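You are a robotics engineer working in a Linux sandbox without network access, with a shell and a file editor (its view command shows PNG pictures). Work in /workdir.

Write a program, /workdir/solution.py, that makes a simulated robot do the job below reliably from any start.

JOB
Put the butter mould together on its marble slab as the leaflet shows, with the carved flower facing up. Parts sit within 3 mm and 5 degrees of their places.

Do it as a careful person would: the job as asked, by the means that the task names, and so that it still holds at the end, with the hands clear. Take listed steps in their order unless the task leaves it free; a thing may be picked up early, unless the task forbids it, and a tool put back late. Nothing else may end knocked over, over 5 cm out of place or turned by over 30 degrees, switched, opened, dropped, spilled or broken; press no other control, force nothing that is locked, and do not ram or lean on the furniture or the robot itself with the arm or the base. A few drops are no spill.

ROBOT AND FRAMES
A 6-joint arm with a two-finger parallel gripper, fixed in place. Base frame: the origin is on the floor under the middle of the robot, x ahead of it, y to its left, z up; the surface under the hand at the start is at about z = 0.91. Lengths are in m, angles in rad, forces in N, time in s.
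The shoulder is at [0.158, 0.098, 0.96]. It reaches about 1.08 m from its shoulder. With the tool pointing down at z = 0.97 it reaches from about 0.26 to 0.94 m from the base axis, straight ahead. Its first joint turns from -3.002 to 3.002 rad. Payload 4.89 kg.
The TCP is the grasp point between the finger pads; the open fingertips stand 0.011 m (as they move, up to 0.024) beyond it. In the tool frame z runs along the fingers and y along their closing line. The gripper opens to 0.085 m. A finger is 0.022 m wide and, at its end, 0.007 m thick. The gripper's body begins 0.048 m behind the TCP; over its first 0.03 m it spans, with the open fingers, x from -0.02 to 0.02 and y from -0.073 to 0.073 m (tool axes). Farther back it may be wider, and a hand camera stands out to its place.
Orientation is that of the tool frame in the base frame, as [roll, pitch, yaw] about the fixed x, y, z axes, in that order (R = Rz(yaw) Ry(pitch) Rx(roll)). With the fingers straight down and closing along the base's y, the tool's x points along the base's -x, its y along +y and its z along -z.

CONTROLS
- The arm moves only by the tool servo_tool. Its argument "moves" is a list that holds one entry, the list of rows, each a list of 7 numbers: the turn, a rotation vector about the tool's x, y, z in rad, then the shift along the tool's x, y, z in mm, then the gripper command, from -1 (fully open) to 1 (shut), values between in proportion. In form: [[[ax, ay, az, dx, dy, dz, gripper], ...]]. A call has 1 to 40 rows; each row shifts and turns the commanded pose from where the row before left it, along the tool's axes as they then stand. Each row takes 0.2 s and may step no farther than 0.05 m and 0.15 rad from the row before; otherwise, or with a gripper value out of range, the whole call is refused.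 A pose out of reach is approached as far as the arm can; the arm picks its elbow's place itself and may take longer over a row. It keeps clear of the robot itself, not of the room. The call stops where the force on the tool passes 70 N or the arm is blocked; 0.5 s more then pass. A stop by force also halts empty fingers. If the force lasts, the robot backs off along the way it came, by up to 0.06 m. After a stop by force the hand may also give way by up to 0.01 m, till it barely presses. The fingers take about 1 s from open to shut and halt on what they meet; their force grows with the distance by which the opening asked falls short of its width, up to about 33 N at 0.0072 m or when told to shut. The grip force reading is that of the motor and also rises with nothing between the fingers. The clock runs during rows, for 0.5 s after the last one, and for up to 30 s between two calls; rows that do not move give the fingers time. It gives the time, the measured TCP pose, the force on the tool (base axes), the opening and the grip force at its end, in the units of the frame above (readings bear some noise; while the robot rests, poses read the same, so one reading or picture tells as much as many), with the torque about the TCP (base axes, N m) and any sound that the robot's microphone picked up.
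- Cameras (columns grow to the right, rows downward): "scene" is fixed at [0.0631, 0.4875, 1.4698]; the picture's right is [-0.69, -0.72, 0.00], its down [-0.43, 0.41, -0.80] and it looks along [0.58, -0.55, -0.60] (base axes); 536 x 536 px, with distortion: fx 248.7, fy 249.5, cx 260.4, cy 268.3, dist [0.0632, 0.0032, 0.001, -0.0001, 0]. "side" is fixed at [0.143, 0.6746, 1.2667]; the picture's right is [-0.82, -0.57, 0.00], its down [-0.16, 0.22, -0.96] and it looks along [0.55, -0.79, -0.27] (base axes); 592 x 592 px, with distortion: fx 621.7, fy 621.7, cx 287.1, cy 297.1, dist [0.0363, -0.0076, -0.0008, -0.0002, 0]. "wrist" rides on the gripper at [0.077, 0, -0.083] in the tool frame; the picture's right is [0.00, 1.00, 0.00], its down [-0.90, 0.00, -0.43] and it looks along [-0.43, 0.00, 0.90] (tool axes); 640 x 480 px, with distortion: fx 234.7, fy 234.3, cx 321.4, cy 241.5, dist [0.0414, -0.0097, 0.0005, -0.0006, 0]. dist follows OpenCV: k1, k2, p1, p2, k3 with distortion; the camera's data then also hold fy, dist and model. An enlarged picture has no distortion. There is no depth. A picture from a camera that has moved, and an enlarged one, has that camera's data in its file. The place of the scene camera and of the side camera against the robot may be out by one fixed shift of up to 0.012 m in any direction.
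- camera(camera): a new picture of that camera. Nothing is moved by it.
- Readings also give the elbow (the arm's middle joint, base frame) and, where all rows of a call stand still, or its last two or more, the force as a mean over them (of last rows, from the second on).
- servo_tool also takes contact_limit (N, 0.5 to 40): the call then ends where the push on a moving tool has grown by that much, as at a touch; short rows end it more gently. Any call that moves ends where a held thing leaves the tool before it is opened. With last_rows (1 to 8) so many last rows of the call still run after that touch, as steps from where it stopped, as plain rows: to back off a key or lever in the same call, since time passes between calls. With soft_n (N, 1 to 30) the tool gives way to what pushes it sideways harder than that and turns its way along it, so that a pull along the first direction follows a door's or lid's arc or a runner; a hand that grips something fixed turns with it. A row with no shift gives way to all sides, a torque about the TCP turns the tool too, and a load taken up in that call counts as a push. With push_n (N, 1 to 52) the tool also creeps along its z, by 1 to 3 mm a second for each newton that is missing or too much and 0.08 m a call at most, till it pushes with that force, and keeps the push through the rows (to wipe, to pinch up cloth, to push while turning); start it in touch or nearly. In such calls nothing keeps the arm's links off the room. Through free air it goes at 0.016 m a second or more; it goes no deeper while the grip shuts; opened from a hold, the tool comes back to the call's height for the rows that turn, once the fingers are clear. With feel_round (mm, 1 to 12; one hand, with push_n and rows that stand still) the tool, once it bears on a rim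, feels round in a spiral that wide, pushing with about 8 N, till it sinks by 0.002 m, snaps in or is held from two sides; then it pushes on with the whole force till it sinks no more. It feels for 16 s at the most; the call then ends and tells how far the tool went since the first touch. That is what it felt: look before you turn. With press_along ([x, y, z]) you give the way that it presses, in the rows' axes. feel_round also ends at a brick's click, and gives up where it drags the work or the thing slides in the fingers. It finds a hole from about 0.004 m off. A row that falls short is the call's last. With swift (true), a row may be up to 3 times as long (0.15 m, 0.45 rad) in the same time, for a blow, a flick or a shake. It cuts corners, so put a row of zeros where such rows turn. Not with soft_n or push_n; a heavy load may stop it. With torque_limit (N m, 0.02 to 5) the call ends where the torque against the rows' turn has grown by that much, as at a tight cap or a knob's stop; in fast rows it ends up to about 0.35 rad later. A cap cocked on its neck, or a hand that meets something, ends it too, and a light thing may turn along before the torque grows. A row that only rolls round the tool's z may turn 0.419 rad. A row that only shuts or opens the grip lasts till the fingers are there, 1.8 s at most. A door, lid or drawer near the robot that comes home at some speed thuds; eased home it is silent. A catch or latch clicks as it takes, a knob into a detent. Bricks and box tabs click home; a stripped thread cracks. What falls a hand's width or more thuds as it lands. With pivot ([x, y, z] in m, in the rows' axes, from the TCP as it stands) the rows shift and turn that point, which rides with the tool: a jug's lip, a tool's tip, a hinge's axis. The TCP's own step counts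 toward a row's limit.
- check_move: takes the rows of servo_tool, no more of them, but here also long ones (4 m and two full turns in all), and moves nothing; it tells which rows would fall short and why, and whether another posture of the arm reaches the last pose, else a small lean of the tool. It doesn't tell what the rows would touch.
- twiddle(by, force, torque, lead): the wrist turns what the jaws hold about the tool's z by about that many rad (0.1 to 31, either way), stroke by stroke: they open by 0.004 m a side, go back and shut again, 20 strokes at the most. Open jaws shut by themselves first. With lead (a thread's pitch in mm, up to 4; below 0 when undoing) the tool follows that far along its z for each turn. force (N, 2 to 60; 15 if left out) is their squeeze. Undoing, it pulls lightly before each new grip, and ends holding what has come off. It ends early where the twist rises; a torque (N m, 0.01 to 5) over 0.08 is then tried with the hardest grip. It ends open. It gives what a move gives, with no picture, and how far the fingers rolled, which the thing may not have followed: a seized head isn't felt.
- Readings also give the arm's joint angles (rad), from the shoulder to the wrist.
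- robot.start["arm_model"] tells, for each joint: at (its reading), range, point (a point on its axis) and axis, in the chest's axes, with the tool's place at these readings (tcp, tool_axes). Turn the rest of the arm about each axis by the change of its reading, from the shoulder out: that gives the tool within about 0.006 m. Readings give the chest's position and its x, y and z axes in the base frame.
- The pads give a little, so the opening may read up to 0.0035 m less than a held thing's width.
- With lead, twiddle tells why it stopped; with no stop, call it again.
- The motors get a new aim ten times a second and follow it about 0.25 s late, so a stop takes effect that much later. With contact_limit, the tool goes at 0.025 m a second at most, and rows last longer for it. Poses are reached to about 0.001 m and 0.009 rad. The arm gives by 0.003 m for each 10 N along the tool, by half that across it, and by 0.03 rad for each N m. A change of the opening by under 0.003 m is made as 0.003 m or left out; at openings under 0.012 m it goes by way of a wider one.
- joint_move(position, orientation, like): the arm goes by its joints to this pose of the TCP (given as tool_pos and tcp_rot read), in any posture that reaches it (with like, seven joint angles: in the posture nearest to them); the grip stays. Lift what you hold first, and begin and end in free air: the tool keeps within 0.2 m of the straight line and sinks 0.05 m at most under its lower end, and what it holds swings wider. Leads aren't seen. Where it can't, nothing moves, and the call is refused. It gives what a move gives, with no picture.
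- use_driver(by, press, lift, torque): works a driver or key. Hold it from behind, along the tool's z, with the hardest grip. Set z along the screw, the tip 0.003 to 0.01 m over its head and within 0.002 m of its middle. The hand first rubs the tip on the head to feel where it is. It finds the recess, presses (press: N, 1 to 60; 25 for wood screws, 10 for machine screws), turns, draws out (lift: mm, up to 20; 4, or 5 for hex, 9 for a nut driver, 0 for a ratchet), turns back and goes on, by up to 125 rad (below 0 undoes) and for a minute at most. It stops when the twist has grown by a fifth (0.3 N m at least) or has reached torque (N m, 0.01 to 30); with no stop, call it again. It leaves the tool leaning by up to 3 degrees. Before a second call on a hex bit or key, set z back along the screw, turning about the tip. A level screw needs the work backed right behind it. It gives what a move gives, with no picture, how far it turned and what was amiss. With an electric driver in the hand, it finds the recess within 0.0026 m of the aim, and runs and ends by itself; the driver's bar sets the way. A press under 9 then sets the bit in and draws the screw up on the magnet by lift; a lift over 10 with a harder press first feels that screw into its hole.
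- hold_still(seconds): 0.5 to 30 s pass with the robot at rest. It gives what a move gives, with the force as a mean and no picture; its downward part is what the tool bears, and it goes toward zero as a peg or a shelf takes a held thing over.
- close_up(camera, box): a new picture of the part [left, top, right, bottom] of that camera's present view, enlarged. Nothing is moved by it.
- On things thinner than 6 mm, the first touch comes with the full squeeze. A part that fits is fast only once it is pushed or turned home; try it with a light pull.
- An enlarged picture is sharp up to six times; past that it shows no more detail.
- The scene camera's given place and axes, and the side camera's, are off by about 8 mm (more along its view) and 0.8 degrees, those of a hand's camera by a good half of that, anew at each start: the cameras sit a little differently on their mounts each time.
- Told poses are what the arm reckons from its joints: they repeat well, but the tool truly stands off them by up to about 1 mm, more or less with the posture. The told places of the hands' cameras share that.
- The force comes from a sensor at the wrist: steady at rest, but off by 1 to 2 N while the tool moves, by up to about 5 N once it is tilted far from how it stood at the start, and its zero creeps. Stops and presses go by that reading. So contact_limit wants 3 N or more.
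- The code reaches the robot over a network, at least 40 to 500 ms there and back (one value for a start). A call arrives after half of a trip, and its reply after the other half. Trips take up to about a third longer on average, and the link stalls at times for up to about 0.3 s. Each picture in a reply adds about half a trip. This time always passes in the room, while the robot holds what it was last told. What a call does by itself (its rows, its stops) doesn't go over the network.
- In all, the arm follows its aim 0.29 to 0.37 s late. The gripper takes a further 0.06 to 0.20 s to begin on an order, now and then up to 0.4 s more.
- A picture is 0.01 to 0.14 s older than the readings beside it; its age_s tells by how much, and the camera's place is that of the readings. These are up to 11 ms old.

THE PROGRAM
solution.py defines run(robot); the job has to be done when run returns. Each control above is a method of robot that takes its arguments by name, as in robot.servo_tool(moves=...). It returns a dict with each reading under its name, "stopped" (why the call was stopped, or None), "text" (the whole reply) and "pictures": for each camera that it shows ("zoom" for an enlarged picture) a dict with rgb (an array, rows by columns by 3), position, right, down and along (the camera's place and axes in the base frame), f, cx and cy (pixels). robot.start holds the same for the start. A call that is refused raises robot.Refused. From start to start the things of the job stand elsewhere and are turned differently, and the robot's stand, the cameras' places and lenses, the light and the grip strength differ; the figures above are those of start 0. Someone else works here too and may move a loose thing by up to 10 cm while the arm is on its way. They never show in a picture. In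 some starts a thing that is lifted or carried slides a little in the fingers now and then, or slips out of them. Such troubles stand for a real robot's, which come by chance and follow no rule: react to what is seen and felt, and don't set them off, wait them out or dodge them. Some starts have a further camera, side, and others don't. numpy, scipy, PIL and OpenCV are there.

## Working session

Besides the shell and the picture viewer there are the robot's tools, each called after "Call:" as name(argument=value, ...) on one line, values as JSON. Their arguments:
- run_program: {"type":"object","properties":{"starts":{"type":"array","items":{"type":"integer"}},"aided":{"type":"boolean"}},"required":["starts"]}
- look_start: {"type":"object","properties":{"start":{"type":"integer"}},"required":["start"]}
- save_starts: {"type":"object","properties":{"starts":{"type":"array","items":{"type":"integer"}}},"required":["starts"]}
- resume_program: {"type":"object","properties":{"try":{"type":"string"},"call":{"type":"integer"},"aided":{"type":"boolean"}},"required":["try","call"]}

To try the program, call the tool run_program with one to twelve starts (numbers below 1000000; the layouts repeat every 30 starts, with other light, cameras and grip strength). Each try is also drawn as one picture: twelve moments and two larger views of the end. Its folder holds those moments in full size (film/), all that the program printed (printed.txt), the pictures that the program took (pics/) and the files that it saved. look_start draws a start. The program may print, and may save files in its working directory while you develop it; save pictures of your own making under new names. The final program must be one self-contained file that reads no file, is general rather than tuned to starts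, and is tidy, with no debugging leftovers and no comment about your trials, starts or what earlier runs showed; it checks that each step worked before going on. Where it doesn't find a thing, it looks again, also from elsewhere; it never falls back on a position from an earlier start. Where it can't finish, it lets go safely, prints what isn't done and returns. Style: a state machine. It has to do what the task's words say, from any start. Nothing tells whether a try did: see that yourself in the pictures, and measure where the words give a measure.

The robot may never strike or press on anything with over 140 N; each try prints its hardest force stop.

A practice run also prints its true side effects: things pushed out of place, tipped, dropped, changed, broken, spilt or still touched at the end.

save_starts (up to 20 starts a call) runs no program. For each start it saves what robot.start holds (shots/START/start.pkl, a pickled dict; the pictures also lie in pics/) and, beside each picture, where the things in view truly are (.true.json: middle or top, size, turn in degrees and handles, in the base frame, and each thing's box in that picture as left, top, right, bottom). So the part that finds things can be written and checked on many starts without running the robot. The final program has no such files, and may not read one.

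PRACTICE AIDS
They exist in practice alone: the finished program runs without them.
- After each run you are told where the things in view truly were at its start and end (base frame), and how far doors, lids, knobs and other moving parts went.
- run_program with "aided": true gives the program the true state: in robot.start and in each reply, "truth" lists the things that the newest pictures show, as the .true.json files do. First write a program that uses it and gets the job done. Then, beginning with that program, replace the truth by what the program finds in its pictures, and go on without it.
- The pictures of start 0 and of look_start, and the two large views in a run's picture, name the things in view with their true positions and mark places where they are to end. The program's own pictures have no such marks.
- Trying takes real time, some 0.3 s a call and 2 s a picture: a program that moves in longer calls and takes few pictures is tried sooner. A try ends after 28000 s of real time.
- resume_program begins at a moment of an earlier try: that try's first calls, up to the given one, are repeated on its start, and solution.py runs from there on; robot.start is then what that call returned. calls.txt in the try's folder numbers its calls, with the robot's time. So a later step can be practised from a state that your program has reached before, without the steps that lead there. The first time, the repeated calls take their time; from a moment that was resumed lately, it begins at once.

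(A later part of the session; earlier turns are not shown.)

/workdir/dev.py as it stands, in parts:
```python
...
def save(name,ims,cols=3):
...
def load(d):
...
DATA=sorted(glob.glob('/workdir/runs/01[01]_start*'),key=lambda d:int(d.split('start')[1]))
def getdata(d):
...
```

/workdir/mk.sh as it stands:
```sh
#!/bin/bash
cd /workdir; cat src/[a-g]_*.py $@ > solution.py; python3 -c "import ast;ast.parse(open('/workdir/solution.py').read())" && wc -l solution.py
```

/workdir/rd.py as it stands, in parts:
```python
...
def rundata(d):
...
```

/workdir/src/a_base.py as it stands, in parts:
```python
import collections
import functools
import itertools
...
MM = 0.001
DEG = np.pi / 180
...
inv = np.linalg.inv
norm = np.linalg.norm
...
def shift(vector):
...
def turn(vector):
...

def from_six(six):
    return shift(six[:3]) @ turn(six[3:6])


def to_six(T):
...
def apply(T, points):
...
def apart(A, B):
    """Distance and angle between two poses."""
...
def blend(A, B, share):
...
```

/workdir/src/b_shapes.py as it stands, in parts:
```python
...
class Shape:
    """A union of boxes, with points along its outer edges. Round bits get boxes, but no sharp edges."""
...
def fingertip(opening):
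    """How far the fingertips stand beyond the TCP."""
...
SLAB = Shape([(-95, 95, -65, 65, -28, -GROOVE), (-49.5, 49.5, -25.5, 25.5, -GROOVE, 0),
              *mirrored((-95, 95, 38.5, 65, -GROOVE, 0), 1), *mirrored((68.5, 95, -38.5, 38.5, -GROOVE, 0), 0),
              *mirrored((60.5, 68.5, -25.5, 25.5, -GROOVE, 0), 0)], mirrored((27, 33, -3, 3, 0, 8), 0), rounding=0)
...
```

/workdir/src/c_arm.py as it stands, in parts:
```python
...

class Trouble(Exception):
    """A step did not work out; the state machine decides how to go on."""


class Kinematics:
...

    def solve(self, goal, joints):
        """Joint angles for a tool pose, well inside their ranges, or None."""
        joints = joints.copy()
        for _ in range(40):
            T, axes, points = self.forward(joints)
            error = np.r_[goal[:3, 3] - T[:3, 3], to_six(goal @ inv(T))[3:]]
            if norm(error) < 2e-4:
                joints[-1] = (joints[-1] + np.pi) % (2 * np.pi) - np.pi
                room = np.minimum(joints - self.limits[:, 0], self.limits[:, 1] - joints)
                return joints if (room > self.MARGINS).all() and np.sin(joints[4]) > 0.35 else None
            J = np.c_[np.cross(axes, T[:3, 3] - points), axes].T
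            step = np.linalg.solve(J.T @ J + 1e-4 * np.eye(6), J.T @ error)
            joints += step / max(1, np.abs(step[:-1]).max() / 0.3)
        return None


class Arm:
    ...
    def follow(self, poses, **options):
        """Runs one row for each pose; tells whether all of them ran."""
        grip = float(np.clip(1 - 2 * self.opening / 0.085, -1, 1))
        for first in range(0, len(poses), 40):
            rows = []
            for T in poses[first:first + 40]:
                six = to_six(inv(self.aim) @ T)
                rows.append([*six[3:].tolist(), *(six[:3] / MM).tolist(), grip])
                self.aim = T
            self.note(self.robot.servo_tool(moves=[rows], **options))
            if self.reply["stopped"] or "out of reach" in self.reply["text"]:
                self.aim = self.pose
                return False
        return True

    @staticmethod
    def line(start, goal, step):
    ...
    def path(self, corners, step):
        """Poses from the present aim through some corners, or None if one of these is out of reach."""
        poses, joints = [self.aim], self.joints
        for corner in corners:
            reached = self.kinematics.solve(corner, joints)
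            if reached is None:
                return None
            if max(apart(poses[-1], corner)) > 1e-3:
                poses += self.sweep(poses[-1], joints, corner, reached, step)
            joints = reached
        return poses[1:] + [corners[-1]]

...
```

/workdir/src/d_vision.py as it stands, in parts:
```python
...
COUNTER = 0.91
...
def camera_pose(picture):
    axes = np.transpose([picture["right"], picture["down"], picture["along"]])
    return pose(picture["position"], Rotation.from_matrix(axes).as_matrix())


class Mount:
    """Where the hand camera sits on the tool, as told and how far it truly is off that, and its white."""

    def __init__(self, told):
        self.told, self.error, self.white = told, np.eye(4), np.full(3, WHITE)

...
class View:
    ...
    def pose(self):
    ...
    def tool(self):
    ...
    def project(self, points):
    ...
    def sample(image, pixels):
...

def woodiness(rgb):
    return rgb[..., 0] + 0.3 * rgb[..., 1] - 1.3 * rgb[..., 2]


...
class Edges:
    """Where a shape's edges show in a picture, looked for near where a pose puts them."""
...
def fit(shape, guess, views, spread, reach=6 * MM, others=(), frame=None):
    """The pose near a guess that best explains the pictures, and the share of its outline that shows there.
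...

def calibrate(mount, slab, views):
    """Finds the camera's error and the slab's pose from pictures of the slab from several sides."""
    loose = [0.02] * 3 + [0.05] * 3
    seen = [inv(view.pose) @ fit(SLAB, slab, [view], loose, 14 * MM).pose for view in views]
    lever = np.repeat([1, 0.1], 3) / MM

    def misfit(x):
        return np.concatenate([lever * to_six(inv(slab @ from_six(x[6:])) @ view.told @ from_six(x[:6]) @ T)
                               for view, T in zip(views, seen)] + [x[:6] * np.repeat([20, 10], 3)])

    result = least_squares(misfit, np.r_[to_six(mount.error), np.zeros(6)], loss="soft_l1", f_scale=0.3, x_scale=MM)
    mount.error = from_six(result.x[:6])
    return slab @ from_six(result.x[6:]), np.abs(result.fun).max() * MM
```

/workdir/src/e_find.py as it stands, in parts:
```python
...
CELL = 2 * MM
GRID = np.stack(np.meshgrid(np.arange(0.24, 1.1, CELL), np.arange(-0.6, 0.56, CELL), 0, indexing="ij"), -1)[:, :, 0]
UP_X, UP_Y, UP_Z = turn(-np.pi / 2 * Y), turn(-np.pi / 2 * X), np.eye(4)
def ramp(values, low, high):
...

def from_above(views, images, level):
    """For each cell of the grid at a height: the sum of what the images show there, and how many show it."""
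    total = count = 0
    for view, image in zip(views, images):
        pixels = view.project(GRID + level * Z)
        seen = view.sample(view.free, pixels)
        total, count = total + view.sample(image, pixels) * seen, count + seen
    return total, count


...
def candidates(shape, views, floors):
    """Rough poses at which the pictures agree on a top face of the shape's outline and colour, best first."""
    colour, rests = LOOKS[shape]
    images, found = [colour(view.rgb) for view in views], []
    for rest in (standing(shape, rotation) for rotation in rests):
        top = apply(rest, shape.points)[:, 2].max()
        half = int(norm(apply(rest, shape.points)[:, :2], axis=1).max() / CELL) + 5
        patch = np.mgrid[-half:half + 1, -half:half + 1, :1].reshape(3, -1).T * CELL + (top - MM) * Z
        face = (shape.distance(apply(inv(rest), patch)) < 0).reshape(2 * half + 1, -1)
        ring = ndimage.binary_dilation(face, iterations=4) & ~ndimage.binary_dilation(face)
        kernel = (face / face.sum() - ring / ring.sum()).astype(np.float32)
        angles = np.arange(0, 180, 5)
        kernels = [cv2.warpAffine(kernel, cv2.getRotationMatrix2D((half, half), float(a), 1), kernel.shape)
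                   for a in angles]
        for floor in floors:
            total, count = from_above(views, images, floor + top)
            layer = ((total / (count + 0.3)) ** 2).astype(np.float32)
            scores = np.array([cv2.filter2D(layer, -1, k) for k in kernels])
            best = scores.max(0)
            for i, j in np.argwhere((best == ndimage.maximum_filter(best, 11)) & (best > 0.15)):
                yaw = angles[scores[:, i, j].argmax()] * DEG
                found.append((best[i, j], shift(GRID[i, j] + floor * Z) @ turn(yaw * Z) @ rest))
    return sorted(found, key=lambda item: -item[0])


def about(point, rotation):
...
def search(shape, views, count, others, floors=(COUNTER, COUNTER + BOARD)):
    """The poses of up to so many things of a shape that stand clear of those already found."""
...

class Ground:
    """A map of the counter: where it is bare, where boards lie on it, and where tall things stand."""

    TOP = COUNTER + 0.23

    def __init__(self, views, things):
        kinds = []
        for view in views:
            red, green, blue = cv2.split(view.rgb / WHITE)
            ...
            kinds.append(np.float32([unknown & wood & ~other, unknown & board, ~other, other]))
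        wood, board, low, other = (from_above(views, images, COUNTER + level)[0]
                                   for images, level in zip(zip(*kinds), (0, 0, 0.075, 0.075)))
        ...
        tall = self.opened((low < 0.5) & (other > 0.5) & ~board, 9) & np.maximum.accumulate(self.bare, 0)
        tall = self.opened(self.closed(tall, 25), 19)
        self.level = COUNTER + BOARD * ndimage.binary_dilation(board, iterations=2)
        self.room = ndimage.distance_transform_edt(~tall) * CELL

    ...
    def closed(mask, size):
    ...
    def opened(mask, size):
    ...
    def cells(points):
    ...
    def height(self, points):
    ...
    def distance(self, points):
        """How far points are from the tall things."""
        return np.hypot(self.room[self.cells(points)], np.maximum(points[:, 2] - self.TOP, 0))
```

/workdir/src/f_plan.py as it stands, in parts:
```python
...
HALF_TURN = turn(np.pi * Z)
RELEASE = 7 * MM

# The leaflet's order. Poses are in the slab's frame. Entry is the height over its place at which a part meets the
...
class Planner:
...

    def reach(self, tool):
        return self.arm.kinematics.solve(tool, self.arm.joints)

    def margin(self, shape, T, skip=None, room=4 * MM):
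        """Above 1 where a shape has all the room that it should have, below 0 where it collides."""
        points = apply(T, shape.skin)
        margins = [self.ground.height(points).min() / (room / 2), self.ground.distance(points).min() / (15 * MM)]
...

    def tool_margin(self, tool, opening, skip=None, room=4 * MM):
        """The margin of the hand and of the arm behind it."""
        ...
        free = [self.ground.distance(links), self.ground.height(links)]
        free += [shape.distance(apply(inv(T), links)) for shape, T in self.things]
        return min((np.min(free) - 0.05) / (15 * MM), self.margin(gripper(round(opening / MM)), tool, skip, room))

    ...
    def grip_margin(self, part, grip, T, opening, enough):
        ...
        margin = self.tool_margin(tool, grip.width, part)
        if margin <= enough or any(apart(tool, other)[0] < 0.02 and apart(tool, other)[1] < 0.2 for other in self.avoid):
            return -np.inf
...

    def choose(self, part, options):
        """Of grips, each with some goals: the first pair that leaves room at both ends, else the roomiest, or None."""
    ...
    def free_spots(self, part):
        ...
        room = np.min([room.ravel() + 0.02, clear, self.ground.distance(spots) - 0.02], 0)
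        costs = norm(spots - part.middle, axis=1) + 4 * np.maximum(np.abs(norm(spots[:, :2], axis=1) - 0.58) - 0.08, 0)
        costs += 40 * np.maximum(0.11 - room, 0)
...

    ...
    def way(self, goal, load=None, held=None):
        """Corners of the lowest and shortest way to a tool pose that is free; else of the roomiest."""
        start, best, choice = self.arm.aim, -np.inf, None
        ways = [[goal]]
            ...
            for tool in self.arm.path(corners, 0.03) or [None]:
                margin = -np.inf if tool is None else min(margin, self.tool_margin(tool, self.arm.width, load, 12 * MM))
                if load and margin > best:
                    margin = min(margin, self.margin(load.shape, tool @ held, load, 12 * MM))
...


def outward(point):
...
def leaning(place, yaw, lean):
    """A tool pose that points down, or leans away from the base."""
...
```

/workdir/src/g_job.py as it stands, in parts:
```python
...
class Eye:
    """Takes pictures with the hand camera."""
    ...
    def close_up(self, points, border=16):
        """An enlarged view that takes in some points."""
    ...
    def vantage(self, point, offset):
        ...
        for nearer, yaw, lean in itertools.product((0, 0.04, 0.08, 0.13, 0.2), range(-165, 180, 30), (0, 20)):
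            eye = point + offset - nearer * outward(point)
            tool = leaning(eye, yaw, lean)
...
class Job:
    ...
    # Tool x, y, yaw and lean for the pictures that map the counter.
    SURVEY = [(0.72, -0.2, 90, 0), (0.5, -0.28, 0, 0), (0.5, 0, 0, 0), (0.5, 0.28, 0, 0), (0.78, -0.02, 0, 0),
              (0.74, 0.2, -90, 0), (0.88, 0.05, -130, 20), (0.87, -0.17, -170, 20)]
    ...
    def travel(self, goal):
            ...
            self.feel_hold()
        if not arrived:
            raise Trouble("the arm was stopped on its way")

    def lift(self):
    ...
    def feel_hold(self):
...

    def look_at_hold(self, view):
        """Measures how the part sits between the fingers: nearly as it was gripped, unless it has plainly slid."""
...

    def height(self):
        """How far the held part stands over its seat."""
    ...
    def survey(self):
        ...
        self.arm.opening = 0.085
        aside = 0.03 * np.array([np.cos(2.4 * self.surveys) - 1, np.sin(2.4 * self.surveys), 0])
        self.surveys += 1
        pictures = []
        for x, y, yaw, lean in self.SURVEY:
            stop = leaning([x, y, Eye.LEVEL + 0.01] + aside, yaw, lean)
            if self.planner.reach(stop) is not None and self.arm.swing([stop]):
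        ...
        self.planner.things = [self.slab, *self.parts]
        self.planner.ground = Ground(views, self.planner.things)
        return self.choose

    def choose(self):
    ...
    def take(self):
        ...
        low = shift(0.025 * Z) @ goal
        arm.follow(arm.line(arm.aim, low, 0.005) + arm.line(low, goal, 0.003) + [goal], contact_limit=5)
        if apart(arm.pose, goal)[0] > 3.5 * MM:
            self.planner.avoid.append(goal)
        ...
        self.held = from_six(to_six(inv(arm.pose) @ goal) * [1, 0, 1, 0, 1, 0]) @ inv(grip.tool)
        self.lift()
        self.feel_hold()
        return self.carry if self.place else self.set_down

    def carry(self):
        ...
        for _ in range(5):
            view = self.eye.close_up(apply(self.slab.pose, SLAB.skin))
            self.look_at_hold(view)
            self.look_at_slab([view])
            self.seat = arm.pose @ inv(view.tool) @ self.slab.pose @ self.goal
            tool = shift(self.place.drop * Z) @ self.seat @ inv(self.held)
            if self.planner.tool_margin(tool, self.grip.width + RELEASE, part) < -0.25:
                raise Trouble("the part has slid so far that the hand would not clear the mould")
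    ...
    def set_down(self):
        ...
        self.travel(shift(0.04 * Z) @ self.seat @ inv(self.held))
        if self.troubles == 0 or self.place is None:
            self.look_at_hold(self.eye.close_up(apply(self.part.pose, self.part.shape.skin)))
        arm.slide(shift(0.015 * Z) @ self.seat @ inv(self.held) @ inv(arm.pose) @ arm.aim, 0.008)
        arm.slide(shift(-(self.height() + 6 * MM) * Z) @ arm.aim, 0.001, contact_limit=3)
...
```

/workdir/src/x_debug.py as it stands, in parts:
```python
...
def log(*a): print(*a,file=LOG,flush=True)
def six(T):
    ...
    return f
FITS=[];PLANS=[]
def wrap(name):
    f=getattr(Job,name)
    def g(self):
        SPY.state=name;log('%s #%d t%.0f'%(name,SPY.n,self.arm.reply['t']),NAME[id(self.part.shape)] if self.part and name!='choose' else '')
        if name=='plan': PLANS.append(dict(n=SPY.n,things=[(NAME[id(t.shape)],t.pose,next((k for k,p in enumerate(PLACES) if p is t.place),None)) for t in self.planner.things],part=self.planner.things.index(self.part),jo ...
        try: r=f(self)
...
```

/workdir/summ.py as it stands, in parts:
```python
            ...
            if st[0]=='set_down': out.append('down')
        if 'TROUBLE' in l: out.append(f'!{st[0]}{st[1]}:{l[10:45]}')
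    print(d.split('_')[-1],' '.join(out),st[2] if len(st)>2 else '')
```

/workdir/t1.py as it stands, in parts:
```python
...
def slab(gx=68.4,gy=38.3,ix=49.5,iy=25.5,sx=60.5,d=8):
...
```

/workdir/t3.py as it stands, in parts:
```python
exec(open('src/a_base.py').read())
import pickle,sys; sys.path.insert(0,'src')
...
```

```bash
cd /workdir && cat > sets.py <<'E'
from rd import *
def all_sets():
    sets=[]
    for d in DATA:
        D=pickle.load(open(d+'/data.pkl','rb'));tr=[t for t in D['truth'] if 'size' in t];E=getdata(d)
        V=[E['view'](k) for k in range(len(E['shots'])) if 'dist' in E['shots'][k]['pic']][:8]
        sets.append((d[-7:],V,E['things'],tr))
    return sets
E
cat > t19.py <<'E'
from sets import *
for n,V,things,tr in all_sets():
    L=next(t for t in tr if 'leaflet' in t['name']);out=[]
    g=[cv2.GaussianBlur(v.rgb[...,1],(0,0),1)-cv2.GaussianBlur(v.rgb[...,1],(0,0),5) for v in V]
    g=[np.clip(a,-15,15) for a in g]
    G=GRID[200:,::2]
    for lean in (0,12,16,20,24,28,32):
        t0=time.time();score=0
        for level in np.arange(.03,.24,.02):
            P=G+COUNTER*Z+level*(Z+np.tan(lean*DEG)*X);A=[]
            for v,a in zip(V,g):
                px=v.project(P);A.append(v.sample(a,px)*v.sample(v.free,px))
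            A=np.array(A);score=score+A.sum(0)**2-(A**2).sum(0)
        s=ndimage.uniform_filter(score,(1,75));i,j=np.unravel_index(s.argmax(),s.shape)
        out.append('%d:%.0f(%.0f,%.0f)'%(lean,s.max(),(G[i,j,0]-L['centre'][0]+.0965)/MM,(G[i,j,1]-L['centre'][1])/MM))
    print(n,*out,'%.1f'%(time.time()-t0))
E
python3 t19.py
```

```text
_start0 0:4293(-347,-186) 12:4253(17,10) 16:4914(23,14) 20:5494(7,10) 24:6342(9,14) 28:7572(1,14) 32:7771(-9,10) 0.2
_start3 0:4680(27,-2) 12:5564(13,-6) 16:6276(11,-2) 20:6204(7,-2) 24:6518(1,-6) 28:8620(1,2) 32:8840(-7,10) 0.2
_start4 0:7407(-131,-30) 12:8709(15,-2) 16:8907(11,-2) 20:9290(7,-2) 24:10129(1,-2) 28:12693(3,-2) 32:13902(-9,6) 0.2
_start8 0:3865(-127,-32) 12:4431(-143,-20) 16:4940(-147,-20) 20:5221(-153,-20) 24:5626(11,0) 28:8055(5,0) 32:8159(-5,0) 0.2
start11 0:6979(27,0) 12:8530(15,0) 16:9282(13,0) 20:10365(7,0) 24:11018(1,12) 28:13339(-1,12) 32:13375(-7,12) 0.2
start12 0:6259(17,10) 12:7437(15,10) 16:8598(13,10) 20:10223(7,10) 24:10681(3,10) 28:12148(3,6) 32:11855(-3,10) 0.2
start14 0:4325(-343,-122) 12:4620(17,10) 16:5176(13,18) 20:5535(7,14) 24:6446(11,10) 28:7889(3,14) 32:7913(-5,14) 0.2
start15 0:6297(29,-2) 12:9426(17,-2) 16:9518(11,-2) 20:9472(9,-2) 24:9984(3,-2) 28:13602(3,-2) 32:14539(-7,6) 0.2
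start22 0:4184(-229,-108) 12:5310(17,-4) 16:5749(11,-4) 20:6606(7,4) 24:7459(3,4) 28:10458(3,0) 32:11222(-7,8) 0.2
start24 0:6191(31,0) 12:7621(17,8) 16:8007(13,8) 20:8325(7,8) 24:8860(1,8) 28:9564(-3,8) 32:9325(-9,8) 0.2
start25 0:5032(-127,-26) 12:5484(-131,-38) 16:5708(-137,-42) 20:4971(-145,-114) 24:5658(-151,-46) 28:6416(1,10) 32:6433(-7,10) 0.2
start31 0:9077(29,0) 12:10753(15,0) 16:11680(11,12) 20:12553(7,12) 24:13187(1,12) 28:15690(1,16) 32:15925(-7,12) 0.2
```

```bash
cd /workdir && cat > t19.py <<'E'
from sets import *
for n,V,things,tr in all_sets():
    L=next(t for t in tr if 'leaflet' in t['name']);out=[]
    g=[np.clip(v.rgb[...,1]-cv2.GaussianBlur(v.rgb[...,1],(0,0),4),-12,12) for v in V]
    G=GRID
    for lean in (29,30,31):
        t0=time.time();score=[]
        for level in np.arange(.03,.24,.03):
            P=G+COUNTER*Z+level*(Z+np.tan(lean*DEG)*X);A=[]
            for v,a in zip(V,g):
                px=v.project(P);A.append(v.sample(a,px)*v.sample(v.free,px))
            A=np.array(A);score.append(ndimage.uniform_filter(A.sum(0)**2-(A**2).sum(0),(1,150)))
        s=np.median(score,0);i,j=np.unravel_index(s.argmax(),s.shape);m=s.max()
        s[max(0,i-15):i+15,max(0,j-100):j+100]=0
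        out.append('%d:%.0f/%.0f(%.0f,%.0f)'%(lean,m,s.max(),(G[i,j,0]-L['centre'][0]+.0965)/MM,(G[i,j,1]-L['centre'][1])/MM))
    print(n,*out,'%.1f'%(time.time()-t0))
E
python3 t19.py
```

```text
_start0 29:834/284(-1,16) 30:792/284(-3,12) 31:746/273(-5,12) 0.5
_start3 29:494/247(1,8) 30:493/152(-3,44) 31:494/281(-5,8) 0.4
_start4 29:790/263(1,0) 30:782/262(-3,0) 31:750/265(-7,6) 0.4
_start8 29:581/203(3,8) 30:648/212(1,4) 31:544/202(-3,10) 0.4
start11 29:951/402(-1,10) 30:964/400(-3,10) 31:937/396(-5,12) 0.4
start12 29:740/289(1,14) 30:729/291(-1,14) 31:671/290(-3,12) 0.4
start14 29:461/170(1,16) 30:464/174(-1,16) 31:453/172(-5,14) 0.4
start15 29:796/335(3,0) 30:801/336(-1,0) 31:801/305(-5,0) 0.4
start22 29:727/312(3,-8) 30:719/309(-1,-8) 31:737/343(-5,10) 0.4
start24 29:538/217(-1,6) 30:541/223(-3,6) 31:531/218(-5,10) 0.4
start25 29:653/252(-1,10) 30:688/260(-3,12) 31:667/274(-5,12) 0.4
start31 29:1026/507(-1,20) 30:997/492(-3,20) 31:929/389(-5,56) 0.4
```

```bash
cd /workdir && grep -n "fit #158" -B3 -A12 runs/014_start1/log.txt | cut -c1-150; ls runs/014_start1/*.jpg | tr '\n' ' '; cat > t20.py <<'E'
from rd import *
ims=[]
for d,ns in(('runs/014_start14',(61,63,118)),('runs/014_start1',(158,))):
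    D=rundata(d)
    for n in ns: ims.append(np.clip(D['at'](n).rgb,0,255).astype(np.uint8))
save('a',ims,2)
E
python3 t20.py
```

```text
159-    #155 t440 5   F [-1.1  0.3 -0.3] M [-0.06 -0.14 -0.02] w9.9 
160-    #156 t442 5   F [-0.8  0.5 -0.3] M [-0.07 -0.1  -0.02] w9.9 
161-carry #156 t442 SHORT_WALL
162:    fit #158 SHORT_WALL 0.70 [ 0.1   0.15  0.07  0.1  -0.02 -0.01]
163:    fit #158 SHORT_WALL 0.70 [-0.02  0.17  1.01  0.09 -1.11 -0.01]
164:    fit #158 SHORT_WALL 0.70 [ 2.98  0.12  2.49  0.06 -1.9  -0.01]
165:    fit #158 SHORT_WALL 0.74 [-5.08  0.13  0.54  0.06  3.37 -0.02]
166:    fit #158 SHORT_WALL 0.75 [ 3.26 -0.01  4.92  0.01 -0.31  0.  ]
167:    fit #158 SHORT_WALL 0.80 [-11.     0.09   0.39   0.07   4.83   0.  ]
168:    fit #158 SLAB 0.96 [-0.25  0.05  0.03 -0.15 -0.06 -0.04]
169-  TROUBLE the part has slid so far that the hand would not clear the mould
170-recover #158 t449 SHORT_WALL
171-    #159 t451 5  [  1.79   0.31 123.1    0.16   0.21   0.03] F [-0.4  1.2 -0.6] M [-0.16 -0.06 -0.06] w9.9 
172-    #160 t453 5  [  1.1    0.41 178.     0.16   0.21   0.03] F [-0.2  1.6 -0.3] M [-0.22 -0.03 -0.07] w9.9 
173-set_down #160 t453 SHORT_WALL
174-    #161 t457 14  [ 0.39  1.38 40.52  0.13 -0.1  -0.13] F [0.1 1.8 0.1] M [-0.23  0.01 -0.04] w9.9 
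175-    #162 t458 5  [-0.01 -0.22 14.62  0.13 -0.1  -0.13] F [-0.2  1.7  0.1] M [-0.24 -0.02 -0.06] w9.9 
176-    #163 t463 22 {'contact_limit': 3} [-0.41  0.28  0.12  0.13 -0.1  -0.13] F [-0.3  1.4  0.9] M [-0.18 -0.05 -0.03] w9.9 stopped in row 18: the f
177-release #163 t463 SHORT_WALL
178-inspect #166 t468 SHORT_WALL
179-    identify 0.93 [ 1.32  0.22 -0.58 -0.13  0.1   0.09]
180-   pose [ 519.5  -359.08  942.54] [0. 0. 1.] tilt 0.0
runs/014_start1/fit_030_BLOCK.jpg runs/014_start1/fit_033_BLOCK.jpg runs/014_start1/fit_039_BLOCK.jpg runs/014_start1/fit_039_SLAB.jpg runs/014_start1/fit_041_BLOCK.jpg runs/014_start1/fit_041_SLAB.jpg runs/014_start1/fit_049_BLOCK.jpg runs/014_start1/fit_049_SLAB.jpg runs/014_start1/fit_053_LONG_WALL.jpg runs/014_start1/fit_056_LONG_WALL.jpg runs/014_start1/fit_062_LONG_WALL.jpg runs/014_start1/fit_062_SLAB.jpg runs/014_start1/fit_064_LONG_WALL.jpg runs/014_start1/fit_064_SLAB.jpg runs/014_start1/fit_066_LONG_WALL.jpg runs/014_start1/fit_066_SLAB.jpg runs/014_start1/fit_074_LONG_WALL.jpg runs/014_start1/fit_074_SLAB.jpg runs/014_start1/fit_078_LONG_WALL.jpg runs/014_start1/fit_081_LONG_WALL.jpg runs/014_start1/fit_088_LONG_WALL.jpg runs/014_start1/fit_088_SLAB.jpg runs/014_start1/fit_090_LONG_WALL.jpg runs/014_start1/fit_090_SLAB.jpg runs/014_start1/fit_102_LONG_WALL.jpg runs/014_start1/fit_102_SLAB.jpg runs/014_start1/fit_106_SHORT_WALL.jpg runs/014_start1/fit_108_SHORT_WALL.jpg runs/014_start1/fit_114_SHORT_WALL.jpg runs/014_start1/fit_114_SLAB.jpg runs/014_start1/fit_126_SHORT_WALL.jpg runs/014_start1/fit_129_SHORT_WALL.jpg runs/014_start1/fit_135_SHORT_WALL.jpg runs/014_start1/fit_135_SLAB.jpg runs/014_start1/fit_137_SHORT_WALL.jpg runs/014_start1/fit_137_SLAB.jpg runs/014_start1/fit_146_SHORT_WALL.jpg runs/014_start1/fit_146_SLAB.jpg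 runs/014_start1/fit_150_SHORT_WALL.jpg runs/014_start1/fit_152_SHORT_WALL.jpg runs/014_start1/fit_158_SHORT_WALL.jpg runs/014_start1/fit_158_SLAB.jpg runs/014_start1/fit_170_SHORT_WALL.jpg runs/014_start1/fit_172_SHORT_WALL.jpg runs/014_start1/fit_178_SHORT_WALL.jpg runs/014_start1/fit_178_SLAB.jpg runs/014_start1/fit_180_SHORT_WALL.jpg runs/014_start1/fit_180_SLAB.jpg runs/014_start1/fit_189_SHORT_WALL.jpg runs/014_start1/fit_189_SLAB.jpg runs/014_start1/fit_193_COLLAR.jpg runs/014_start1/fit_195_COLLAR.jpg runs/014_start1/fit_201_COLLAR.jpg runs/014_start1/fit_201_SLAB.jpg runs/014_start1/fit_203_COLLAR.jpg runs/014_start1/fit_203_SLAB.jpg runs/014_start1/fit_211_COLLAR.jpg runs/014_start1/fit_211_SLAB.jpg runs/014_start1/fit_215_PRESSER.jpg runs/014_start1/fit_217_PRESSER.jpg runs/014_start1/fit_223_PRESSER.jpg runs/014_start1/fit_223_SLAB.jpg runs/014_start1/fit_225_PRESSER.jpg runs/014_start1/fit_225_SLAB.jpg runs/014_start1/fit_234_PRESSER.jpg runs/014_start1/fit_234_SLAB.jpg 
```

View /workdir/v/a.png

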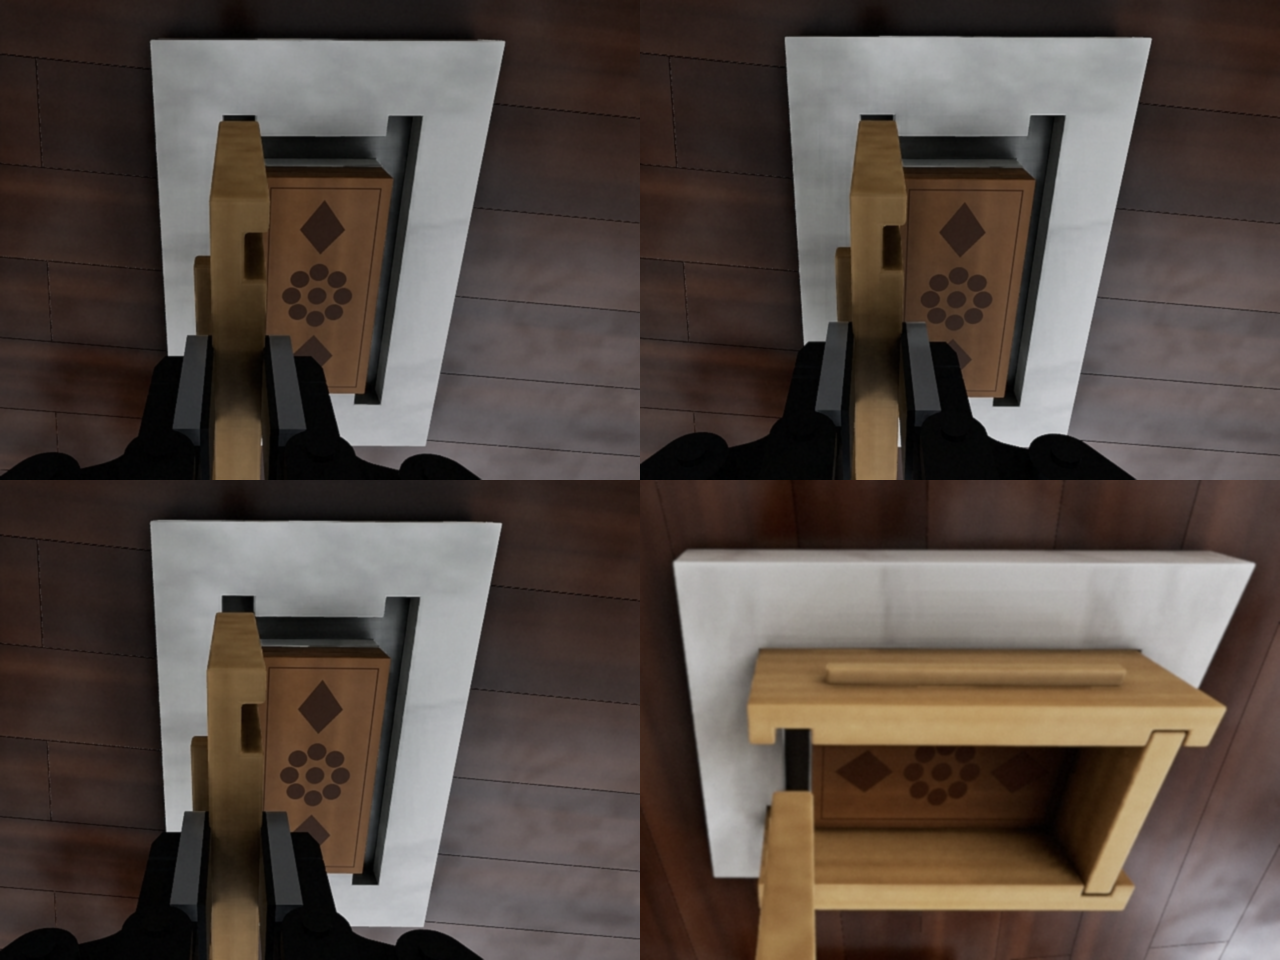

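```bash
cd /workdir && cp -r src src_old2 && python3 - <<'E'
import re
def sub(f,a,b,c=1):
    s=open(f).read();assert s.count(a)>=1,(f,a);open(f,'w').write(s.replace(a,b) if c==0 else s.replace(a,b,c))
f='src/b_shapes.py'
s=open(f).read()
s+='''LEAFLET = Shape([(0, 4, -165, 165, 0, 305)], spacing=100)
'''
open(f,'w').write(s)

f='src/c_arm.py'
sub(f,'''.as_matrix())

    def forward''','''.as_matrix())
        self.keep_off(NEAREST_EDGE)

    def keep_off(self, edge):
        """Limits the first joint so that the shoulder does not swing into the counter's edge."""
        self.limits[0, 0] = -np.arcsin(min((edge - 0.09) / 0.2, 1)) - self.MARGINS[0]

    def forward''')
sub(f,'''class Trouble''','''NEAREST_EDGE = 0.24  # the counter begins no nearer than this


class Trouble''')
sub(f,'''def solve(self, goal, joints):''','''def solve(self, goal, joints, care=1.0):''')
sub(f,'''(room > self.MARGINS).all() and np.sin(joints[4]) > 0.35''','''(room > care * self.MARGINS).all() and np.sin(joints[4]) > care * 0.35''')
sub(f,'''                return False
        return True
''','''                return False
        self.aim = blend(self.aim, self.pose, 0.4)
        return True
''')
sub(f,'''self.kinematics.solve(corner, joints)''','''self.kinematics.solve(corner, joints, 0.7)''')

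f='src/d_vision.py'
sub(f,'''def calibrate(''','''def settle(view, shape, held, pads):
    """A held part's pose in the tool frame after sinking and swinging between the pads, told by its cross edges."""
    edges = Edges(view, shape, view.tool @ held, MM)
    across = np.abs(edges.normals[:, 1]) > 0.9
    if not across.any():
        return held
    change = view.rgb[:-4] - view.rgb[4:]
    plain, fading = ramp(norm(change, axis=2), 3, 12), ramp(woodiness(change), 3, 12)
    images = [ndimage.maximum_filter(np.pad(image, ((2, 2), (0, 0))), (3, 1)) * view.free
              for image in (plain, (plain + fading) / 2, (plain + ramp(-woodiness(change), 3, 12)) / 2)]
    kinds = np.where(edges.outline, np.where(edges.normals[:, 1] > 0, 1, 2), 0)[across]
    slides = np.array(list(itertools.product(np.arange(0, 10.1, 0.5), np.arange(-30, 30.1, 0.5))))
    poses = [shift(-sink * MM * view.tool[2, :3] * (1 - Y)) @ about(pads, swing * DEG * Y) @ held for sink, swing in slides]
    pixels = view.project(np.array([apply(view.tool @ T, edges.points[across]) for T in poses]))
    scores = np.choose(kinds, [view.sample(image, pixels) for image in images]).mean(1)
    size = norm(slides, axis=1)
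    best = np.argmax(scores - 0.06 * np.minimum(size, 2.5) - 0.004 * size)
    return poses[best] if size[best] > 1.2 else held


def calibrate(''')

f='src/e_find.py'
sub(f,'np.arange(0.24, 1.1, CELL)','np.arange(NEAREST_EDGE, 1.1, CELL)')
sub(f,'''def from_above(views, images, level):
    """For each cell of the grid at a height: the sum''','''def from_above(views, images, offset):
    """For each cell of the shifted grid: the sum''')
sub(f,'view.project(GRID + level * Z)','view.project(GRID + offset)')
sub(f,'from_above(views, images, floor + top)','from_above(views, images, (floor + top) * Z)')
sub(f,'from_above(views, images, COUNTER + level)[0]','from_above(views, images, (COUNTER + level) * Z)[0]')
sub(f,'''class Ground:''','''def find_leaflet(views):
    """The pose at which the pictures agree on the print of a sheet that leans away from the robot."""
    lean, scores = turn(29.5 * DEG * Y), []
    prints = [np.clip(green - cv2.GaussianBlur(green, (0, 0), 4), -12, 12) for green in (v.rgb[..., 1] for v in views)]
    for length in np.arange(0.035, 0.27, 0.035):
        total, squares = (from_above(views, images, COUNTER * Z + length * lean[:3, 2])[0]
                          for images in (prints, np.square(prints)))
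        scores.append(ndimage.uniform_filter(total ** 2 - squares, (1, 150)))
    return shift(GRID.reshape(-1, 3)[np.median(scores, 0).argmax()] + COUNTER * Z) @ lean


class Ground:''')
sub(f,'''        tall = self.opened(self.closed(tall, 25), 19)
''','''        self.edge = GRID[np.argmax(self.bare.mean(1) > 0.4), 0, 0]
        self.leaflet = find_leaflet(views)
        ahead, aside, _ = np.moveaxis(GRID - self.leaflet[:3, 3], 2, 0)
        tall = self.opened(self.closed(tall, 25) & ((ahead < -0.045) | (np.abs(aside) > 0.165)), 19)
''')
sub(f,'''        return np.hypot(self.room[self.cells(points)], np.maximum(points[:, 2] - self.TOP, 0))''','''        upright = np.hypot(self.room[self.cells(points)], np.maximum(points[:, 2] - self.TOP, 0))
        return np.minimum(upright, LEAFLET.distance(apply(inv(self.leaflet), points)))''')
# about() is needed by the vision part too
s=open(f).read()
m=re.search(r'def about\(point, rotation\):\n.*\n\n\n',s);open(f,'w').write(s.replace(m.group(0),''))
sub('src/a_base.py','def from_six',m.group(0)+'def from_six')
s=open(f).read()
m=re.search(r'def ramp\(.*\n.*\n\n\n',s);open(f,'w').write(s.replace(m.group(0),''))
sub('src/d_vision.py','def woodiness',m.group(0)+'def woodiness')

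f='src/f_plan.py'
sub(f,'''RELEASE = 7 * MM
''','''RELEASE = 7 * MM  # how much the fingers open to let go
HANDY = np.array([0.55, 0.05, COUNTER])  # the middle of the area that the arm reaches best
''')
sub(f,'''    def reach(self, tool):
        return self.arm.kinematics.solve(tool, self.arm.joints)''','''    def reach(self, tool, care=1.0):
        return self.arm.kinematics.solve(tool, self.arm.joints, care)''')
sub(f,'''room=4 * MM):
        """The margin of the hand and of the arm behind it."""
        joints = self.reach(tool)''','''room=4 * MM, care=1.0):
        """The margin of the hand and of the arm behind it."""
        joints = self.reach(tool, care)''')
sub(f,'for shape, T in self.things]','for shape, T in self.others(skip)]')
sub(f,'''any(apart(tool, other)[0] < 0.02 and apart(tool, other)[1] < 0.2 for other in self.avoid):''','''any(norm((tool - T)[:2, 3]) < 0.02 and apart(tool, T)[1] < 0.2 for T in self.avoid):''')
sub(f,'''4 * np.maximum(np.abs(norm(spots[:, :2], axis=1) - 0.58) - 0.08, 0)''','''4 * np.maximum(norm(spots - HANDY, axis=1) - 0.15, 0)''')
sub(f,'''                margin = -np.inf if tool is None else min(margin, self.tool_margin(tool, self.arm.width, load, 12 * MM))
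                if load and margin > best:''','''                margin = min(margin, -np.inf if tool is None else self.tool_margin(tool, width, load, 12 * MM, 0.6))
                if load and margin > best:''')
sub(f,'start, best, choice = self.arm.aim, -np.inf, None','start, width, best, choice = self.arm.aim, self.arm.width, -np.inf, None')

f='src/g_job.py'
sub(f,'eye = point + offset - nearer * outward(point)','eye = point + offset - nearer * outward(point - HANDY)')
sub(f,'''        if not arrived:
''','''        if not arrived:
            self.planner.avoid.append(goal)
''')
s=open(f).read()
a=s.index('    def look_at_hold');b=s.index('    def height(self)')
s=s[:a]+'''    def look_at_hold(self):
        """Measures how the part sits between the fingers."""
        shape = self.part.shape
        points = apply(self.held, shape.skin)
        view = self.eye.close_up(apply(self.arm.pose, points[points[:, 0] > -15 * MM]), 24)
        held = settle(view, shape, self.held, (fingertip(self.grip.width) - 5 * MM) * Z)
        seen = fit(shape, view.tool @ held, [view], [MM, 0.5 * MM, 0.5 * MM, 0.006, 0.006, 0.006], 2.4 * MM, frame=view.tool)
        if seen.share < 0.4:
            raise Trouble("the part has shifted too far in the fingers")
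        self.part.pose, self.held = seen.pose, inv(view.tool) @ seen.pose

'''+s[b:]
open(f,'w').write(s)
sub(f,'''        aside = 0.03 * np.array([np.cos(2.4 * self.surveys) - 1, np.sin(2.4 * self.surveys), 0])
''','''        inward, twist = 0.05 * (self.surveys % 4), (0, 25, -25)[self.surveys % 3]
''')
sub(f,'''leaning([x, y, Eye.LEVEL + 0.01] + aside, yaw, lean)''','''leaning([x + inward * (HANDY[0] - x), y + inward * (HANDY[1] - y), Eye.LEVEL + 0.01], yaw + twist, lean)''')
sub(f,'(0.5, -0.28, 0, 0)','(0.51, -0.275, 0, 0)')
sub(f,'''Ground(views, self.planner.things)
''','''Ground(views, self.planner.things)
        self.arm.kinematics.keep_off(self.planner.ground.edge)
''')
sub(f,'''        arm.follow(arm.line(arm.aim, low, 0.005) + arm.line(low, goal, 0.003) + [goal], contact_limit=5)
        if apart(arm.pose, goal)[0] > 3.5 * MM:''','''        through = arm.follow(arm.line(arm.aim, low, 0.005) + arm.line(low, goal, 0.003) + [goal], contact_limit=5)
        if not through and apart(arm.pose, goal)[0] > 3 * MM:''')
sub(f,'''            view = self.eye.close_up(apply(self.slab.pose, SLAB.skin))
            self.look_at_hold(view)
''','''            self.look_at_hold()
            view = self.eye.close_up(apply(self.slab.pose, SLAB.skin))
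''')
sub(f,'''self.grip.width + RELEASE, part) < -0.25''','''self.grip.width + RELEASE, part, care=0.6) < -0.25''')
sub(f,'''        if self.troubles == 0 or self.place is None:
            self.look_at_hold(self.eye.close_up(apply(self.part.pose, self.part.shape.skin)))
''','''        with contextlib.suppress(Trouble):
            self.look_at_hold()
''')
sub(f,'''        self.lift()
        self.feel_hold()
        grip = self.grip._replace''','''        if arm.pose[2, 3] < Eye.LEVEL - 0.1:
            self.lift()
        self.feel_hold()
        grip = self.grip._replace''')
sub('src/a_base.py','import functools','import contextlib\nimport functools')
E
cat > t21.py <<'E'
from rd import *
for d in sorted(glob.glob('runs/01[34]_start*')):
    D=rundata(d);seen=set()
    for n,name,guess,spread,reach,others,frame,res in D['fits']:
        if frame is None or n in seen: continue
        seen.add(n);v=D['at'](n);held=inv(v.tool)@guess;p=next(p for p in D['pics'] if p['n']==n)
        t0=time.time();h=settle(v,globals()[name],held,(fingertip(max(p['width'],.01))-.005)*Z)
        s=to_six(inv(held)@h);print(d[-7:],n,name,s[:3]/MM,s[3:]/DEG,'%.2f'%(time.time()-t0))
E
python3 t21.py
```

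```text
_start1 40 BLOCK [0. 0. 0.] [-0. -0. -0.] 0.11
_start1 42 BLOCK [ 0. -0.  0.] [ 0. -0.  0.] 0.11
_start1 62 LONG_WALL [0. 0. 0.] [0. 0. 0.] 0.10
_start1 64 LONG_WALL [ 0. -0.  0.] [-0. -0. -0.] 0.10
_start1 84 LONG_WALL [-0.01  0.   -1.5 ] [0. 0. 0.] 0.10
_start1 86 LONG_WALL [0. 0. 0.] [ 0. -0.  0.] 0.10
_start1 88 LONG_WALL [ 0.  0. -0.] [0. 0. 0.] 0.10
_start1 108 SHORT_WALL [-0.  0.  0.] [ 0. -0.  0.] 0.10
_start1 110 SHORT_WALL [ 0. -0.  0.] [0. 0. 0.] 0.10
_start1 129 SHORT_WALL [-0.  0.  0.] [ 0.  0. -0.] 0.10
_start1 131 SHORT_WALL [-0.  0.  0.] [-0. -0.  0.] 0.09
_start1 133 SHORT_WALL [-0. -0.  0.] [ 0. -0.  0.] 0.10
start14 40 BLOCK [ 1.08  0.   -2.26] [-0.  -4.5  0. ] 0.11
start14 42 BLOCK [ 0.  0. -0.] [-0.  0. -0.] 0.10
start14 62 LONG_WALL [0. 0. 0.] [0. 0. 0.] 0.10
start14 64 LONG_WALL [ 4.37 -0.01 -2.31] [ 0.   -4.    0.02] 0.10
start14 66 LONG_WALL [0. 0. 0.] [0. 0. 0.] 0.10
start14 68 LONG_WALL [ 0.  0. -0.] [ 0. -0. -0.] 0.10
start20 39 BLOCK [0. 0. 0.] [-0.  0.  0.] 0.10
start20 41 BLOCK [0. 0. 0.] [0. 0. 0.] 0.10
start20 59 LONG_WALL [0. 0. 0.] [ 0.  0. -0.] 0.10
start20 61 LONG_WALL [0. 0. 0.] [ 0.  0. -0.] 0.10
start20 80 LONG_WALL [0. 0. 0.] [0. 0. 0.] 0.10
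start20 82 LONG_WALL [0. 0. 0.] [0. 0. 0.] 0.10
start20 103 SHORT_WALL [ 3.6  -0.    0.22] [-0. -4. -0.] 0.10
start20 105 SHORT_WALL [ 0. -0.  0.] [-0. -0.  0.] 0.10
start20 107 SHORT_WALL [0. 0. 0.] [-0. -0.  0.] 0.10
start20 109 SHORT_WALL [-0.  0.  0.] [ 0. -0.  0.] 0.10
_start5 40 BLOCK [-0.  0.  0.] [-0. -0.  0.] 0.10
_start5 42 BLOCK [ 0. -0.  0.] [ 0. -0.  0.] 0.10
_start5 61 LONG_WALL [0. 0. 0.] [ 0.  0. -0.] 0.10
_start5 63 LONG_WALL [-0. -0.  0.] [-0.  0.  0.] 0.10
_start1 39 BLOCK [-0.  0.  0.] [ 0.  0. -0.] 0.11
_start1 41 BLOCK [-0. -0.  0.] [-0. -0. -0.] 0.10
_start1 62 LONG_WALL [0. 0. 0.] [ 0. -0. -0.] 0.10
_start1 64 LONG_WALL [0. 0. 0.] [ 0. -0. -0.] 0.10
_start1 66 LONG_WALL [0. 0. 0.] [0. 0. 0.] 0.10
_start1 88 LONG_WALL [0. 0. 0.] [-0. -0.  0.] 0.10
_start1 90 LONG_WALL [-0.  0.  0.] [ 0. -0.  0.] 0.10
_start1 114 SHORT_WALL [ 0. -0.  0.] [-0. -0. -0.] 0.10
_start1 135 SHORT_WALL [-0. -0.  0.] [0. 0. 0.] 0.10
_start1 137 SHORT_WALL [-0.  0.  0.] [-0.  0. -0.] 0.10
_start1 158 SHORT_WALL [0. 0. 0.] [0. 0. 0.] 0.10
_start1 178 SHORT_WALL [0. 0. 0.] [ 0.  0. -0.] 0.10
_start1 180 SHORT_WALL [-0.  0. -0.] [ 0. -0.  0.] 0.10
_start1 201 COLLAR [-0.  0. -0.] [ 0. -0. -0.] 0.12
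_start1 203 COLLAR [-0. -0. -0.] [ 0.  0. -0.] 0.11
_start1 223 PRESSER [0. 0. 0.] [ 0. -0. -0.] 0.11
_start1 225 PRESSER [ 0. -0.  0.] [-0.  0. -0.] 0.11
start14 39 BLOCK [-0.  0. -0.] [0. 0. 0.] 0.11
start14 41 BLOCK [0. 0. 0.] [ 0. -0.  0.] 0.11
start14 61 LONG_WALL [ 3.71 -0.   -2.65] [-0.  -3.5 -0. ] 0.10
start14 63 LONG_WALL [ 4.78  0.   -2.42] [ 0.  -4.5 -0. ] 0.10
start14 118 LONG_WALL [0. 0. 0.] [ 0. -0. -0.] 0.10
start14 120 LONG_WALL [0. 0. 0.] [ 0. -0. -0.] 0.10
_start4 39 BLOCK [-0.  0.  0.] [0. 0. 0.] 0.11
_start4 41 BLOCK [-0.  0.  0.] [-0.  0. -0.] 0.11
_start4 61 LONG_WALL [ 0.  0. -0.] [-0. -0.  0.] 0.10
_start4 63 LONG_WALL [0. 0. 0.] [-0.  0.  0.] 0.10
_start4 84 LONG_WALL [0. 0. 0.] [ 0. -0. -0.] 0.11
_start4 102 LONG_WALL [0. 0. 0.] [0. 0. 0.] 0.10
_start4 119 LONG_WALL [0. 0. 0.] [-0. -0. -0.] 0.10
_start4 121 LONG_WALL [0. 0. 0.] [ 0.  0. -0.] 0.10
_start4 142 SHORT_WALL [ 0. -0.  0.] [ 0.  0. -0.] 0.10
_start4 144 SHORT_WALL [ 0. -0. -0.] [-0. -0. -0.] 0.10
_start4 193 SHORT_WALL [ 0. -0.  0.] [-0.  0.  0.] 0.10
_start5 39 BLOCK [0. 0. 0.] [-0. -0. -0.] 0.11
_start5 41 BLOCK [-0.  0.  0.] [0. 0. 0.] 0.11
_start5 62 LONG_WALL [-0.  0. -0.] [-0.  0.  0.] 0.10
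_start5 64 LONG_WALL [0. 0. 0.] [ 0. -0. -0.] 0.10
_start5 85 LONG_WALL [-0. -0.  0.] [ 0. -0.  0.] 0.10
```

```bash
cd /workdir && python3 - <<'E'
f='src/x_debug.py';s=open(f).read()
s=s.replace("FITS=[];PLANS=[]","""FITS=[];PLANS=[]
_settle=settle
def settle(view,shape,held,pads):
    h=_settle(view,shape,held,pads)
    if h is not held: log('    SLID',six(inv(held)@h))
    return h""")
open(f,'w').write(s)
s=open('summ.py').read()
s=s.replace("h=re.findall(r'\\[([^\\]]*)\\]',last)[0].split()[2]","h=(re.findall(r'\\[([^\\]]*)\\]',last) or ['0 0 99'])[0].split()[2]").replace("n=0\n","n=0;last=''\n")
s=s.replace("        if 'TROUBLE'","        if 'SLID' in l: out.append('slid%.0f'%float(l.split('[')[1].split()[4]))\n        if 'TROUBLE'")
open('summ.py','w').write(s)
E
./mk.sh src/x_debug.py
```

```text
1365 solution.py
```

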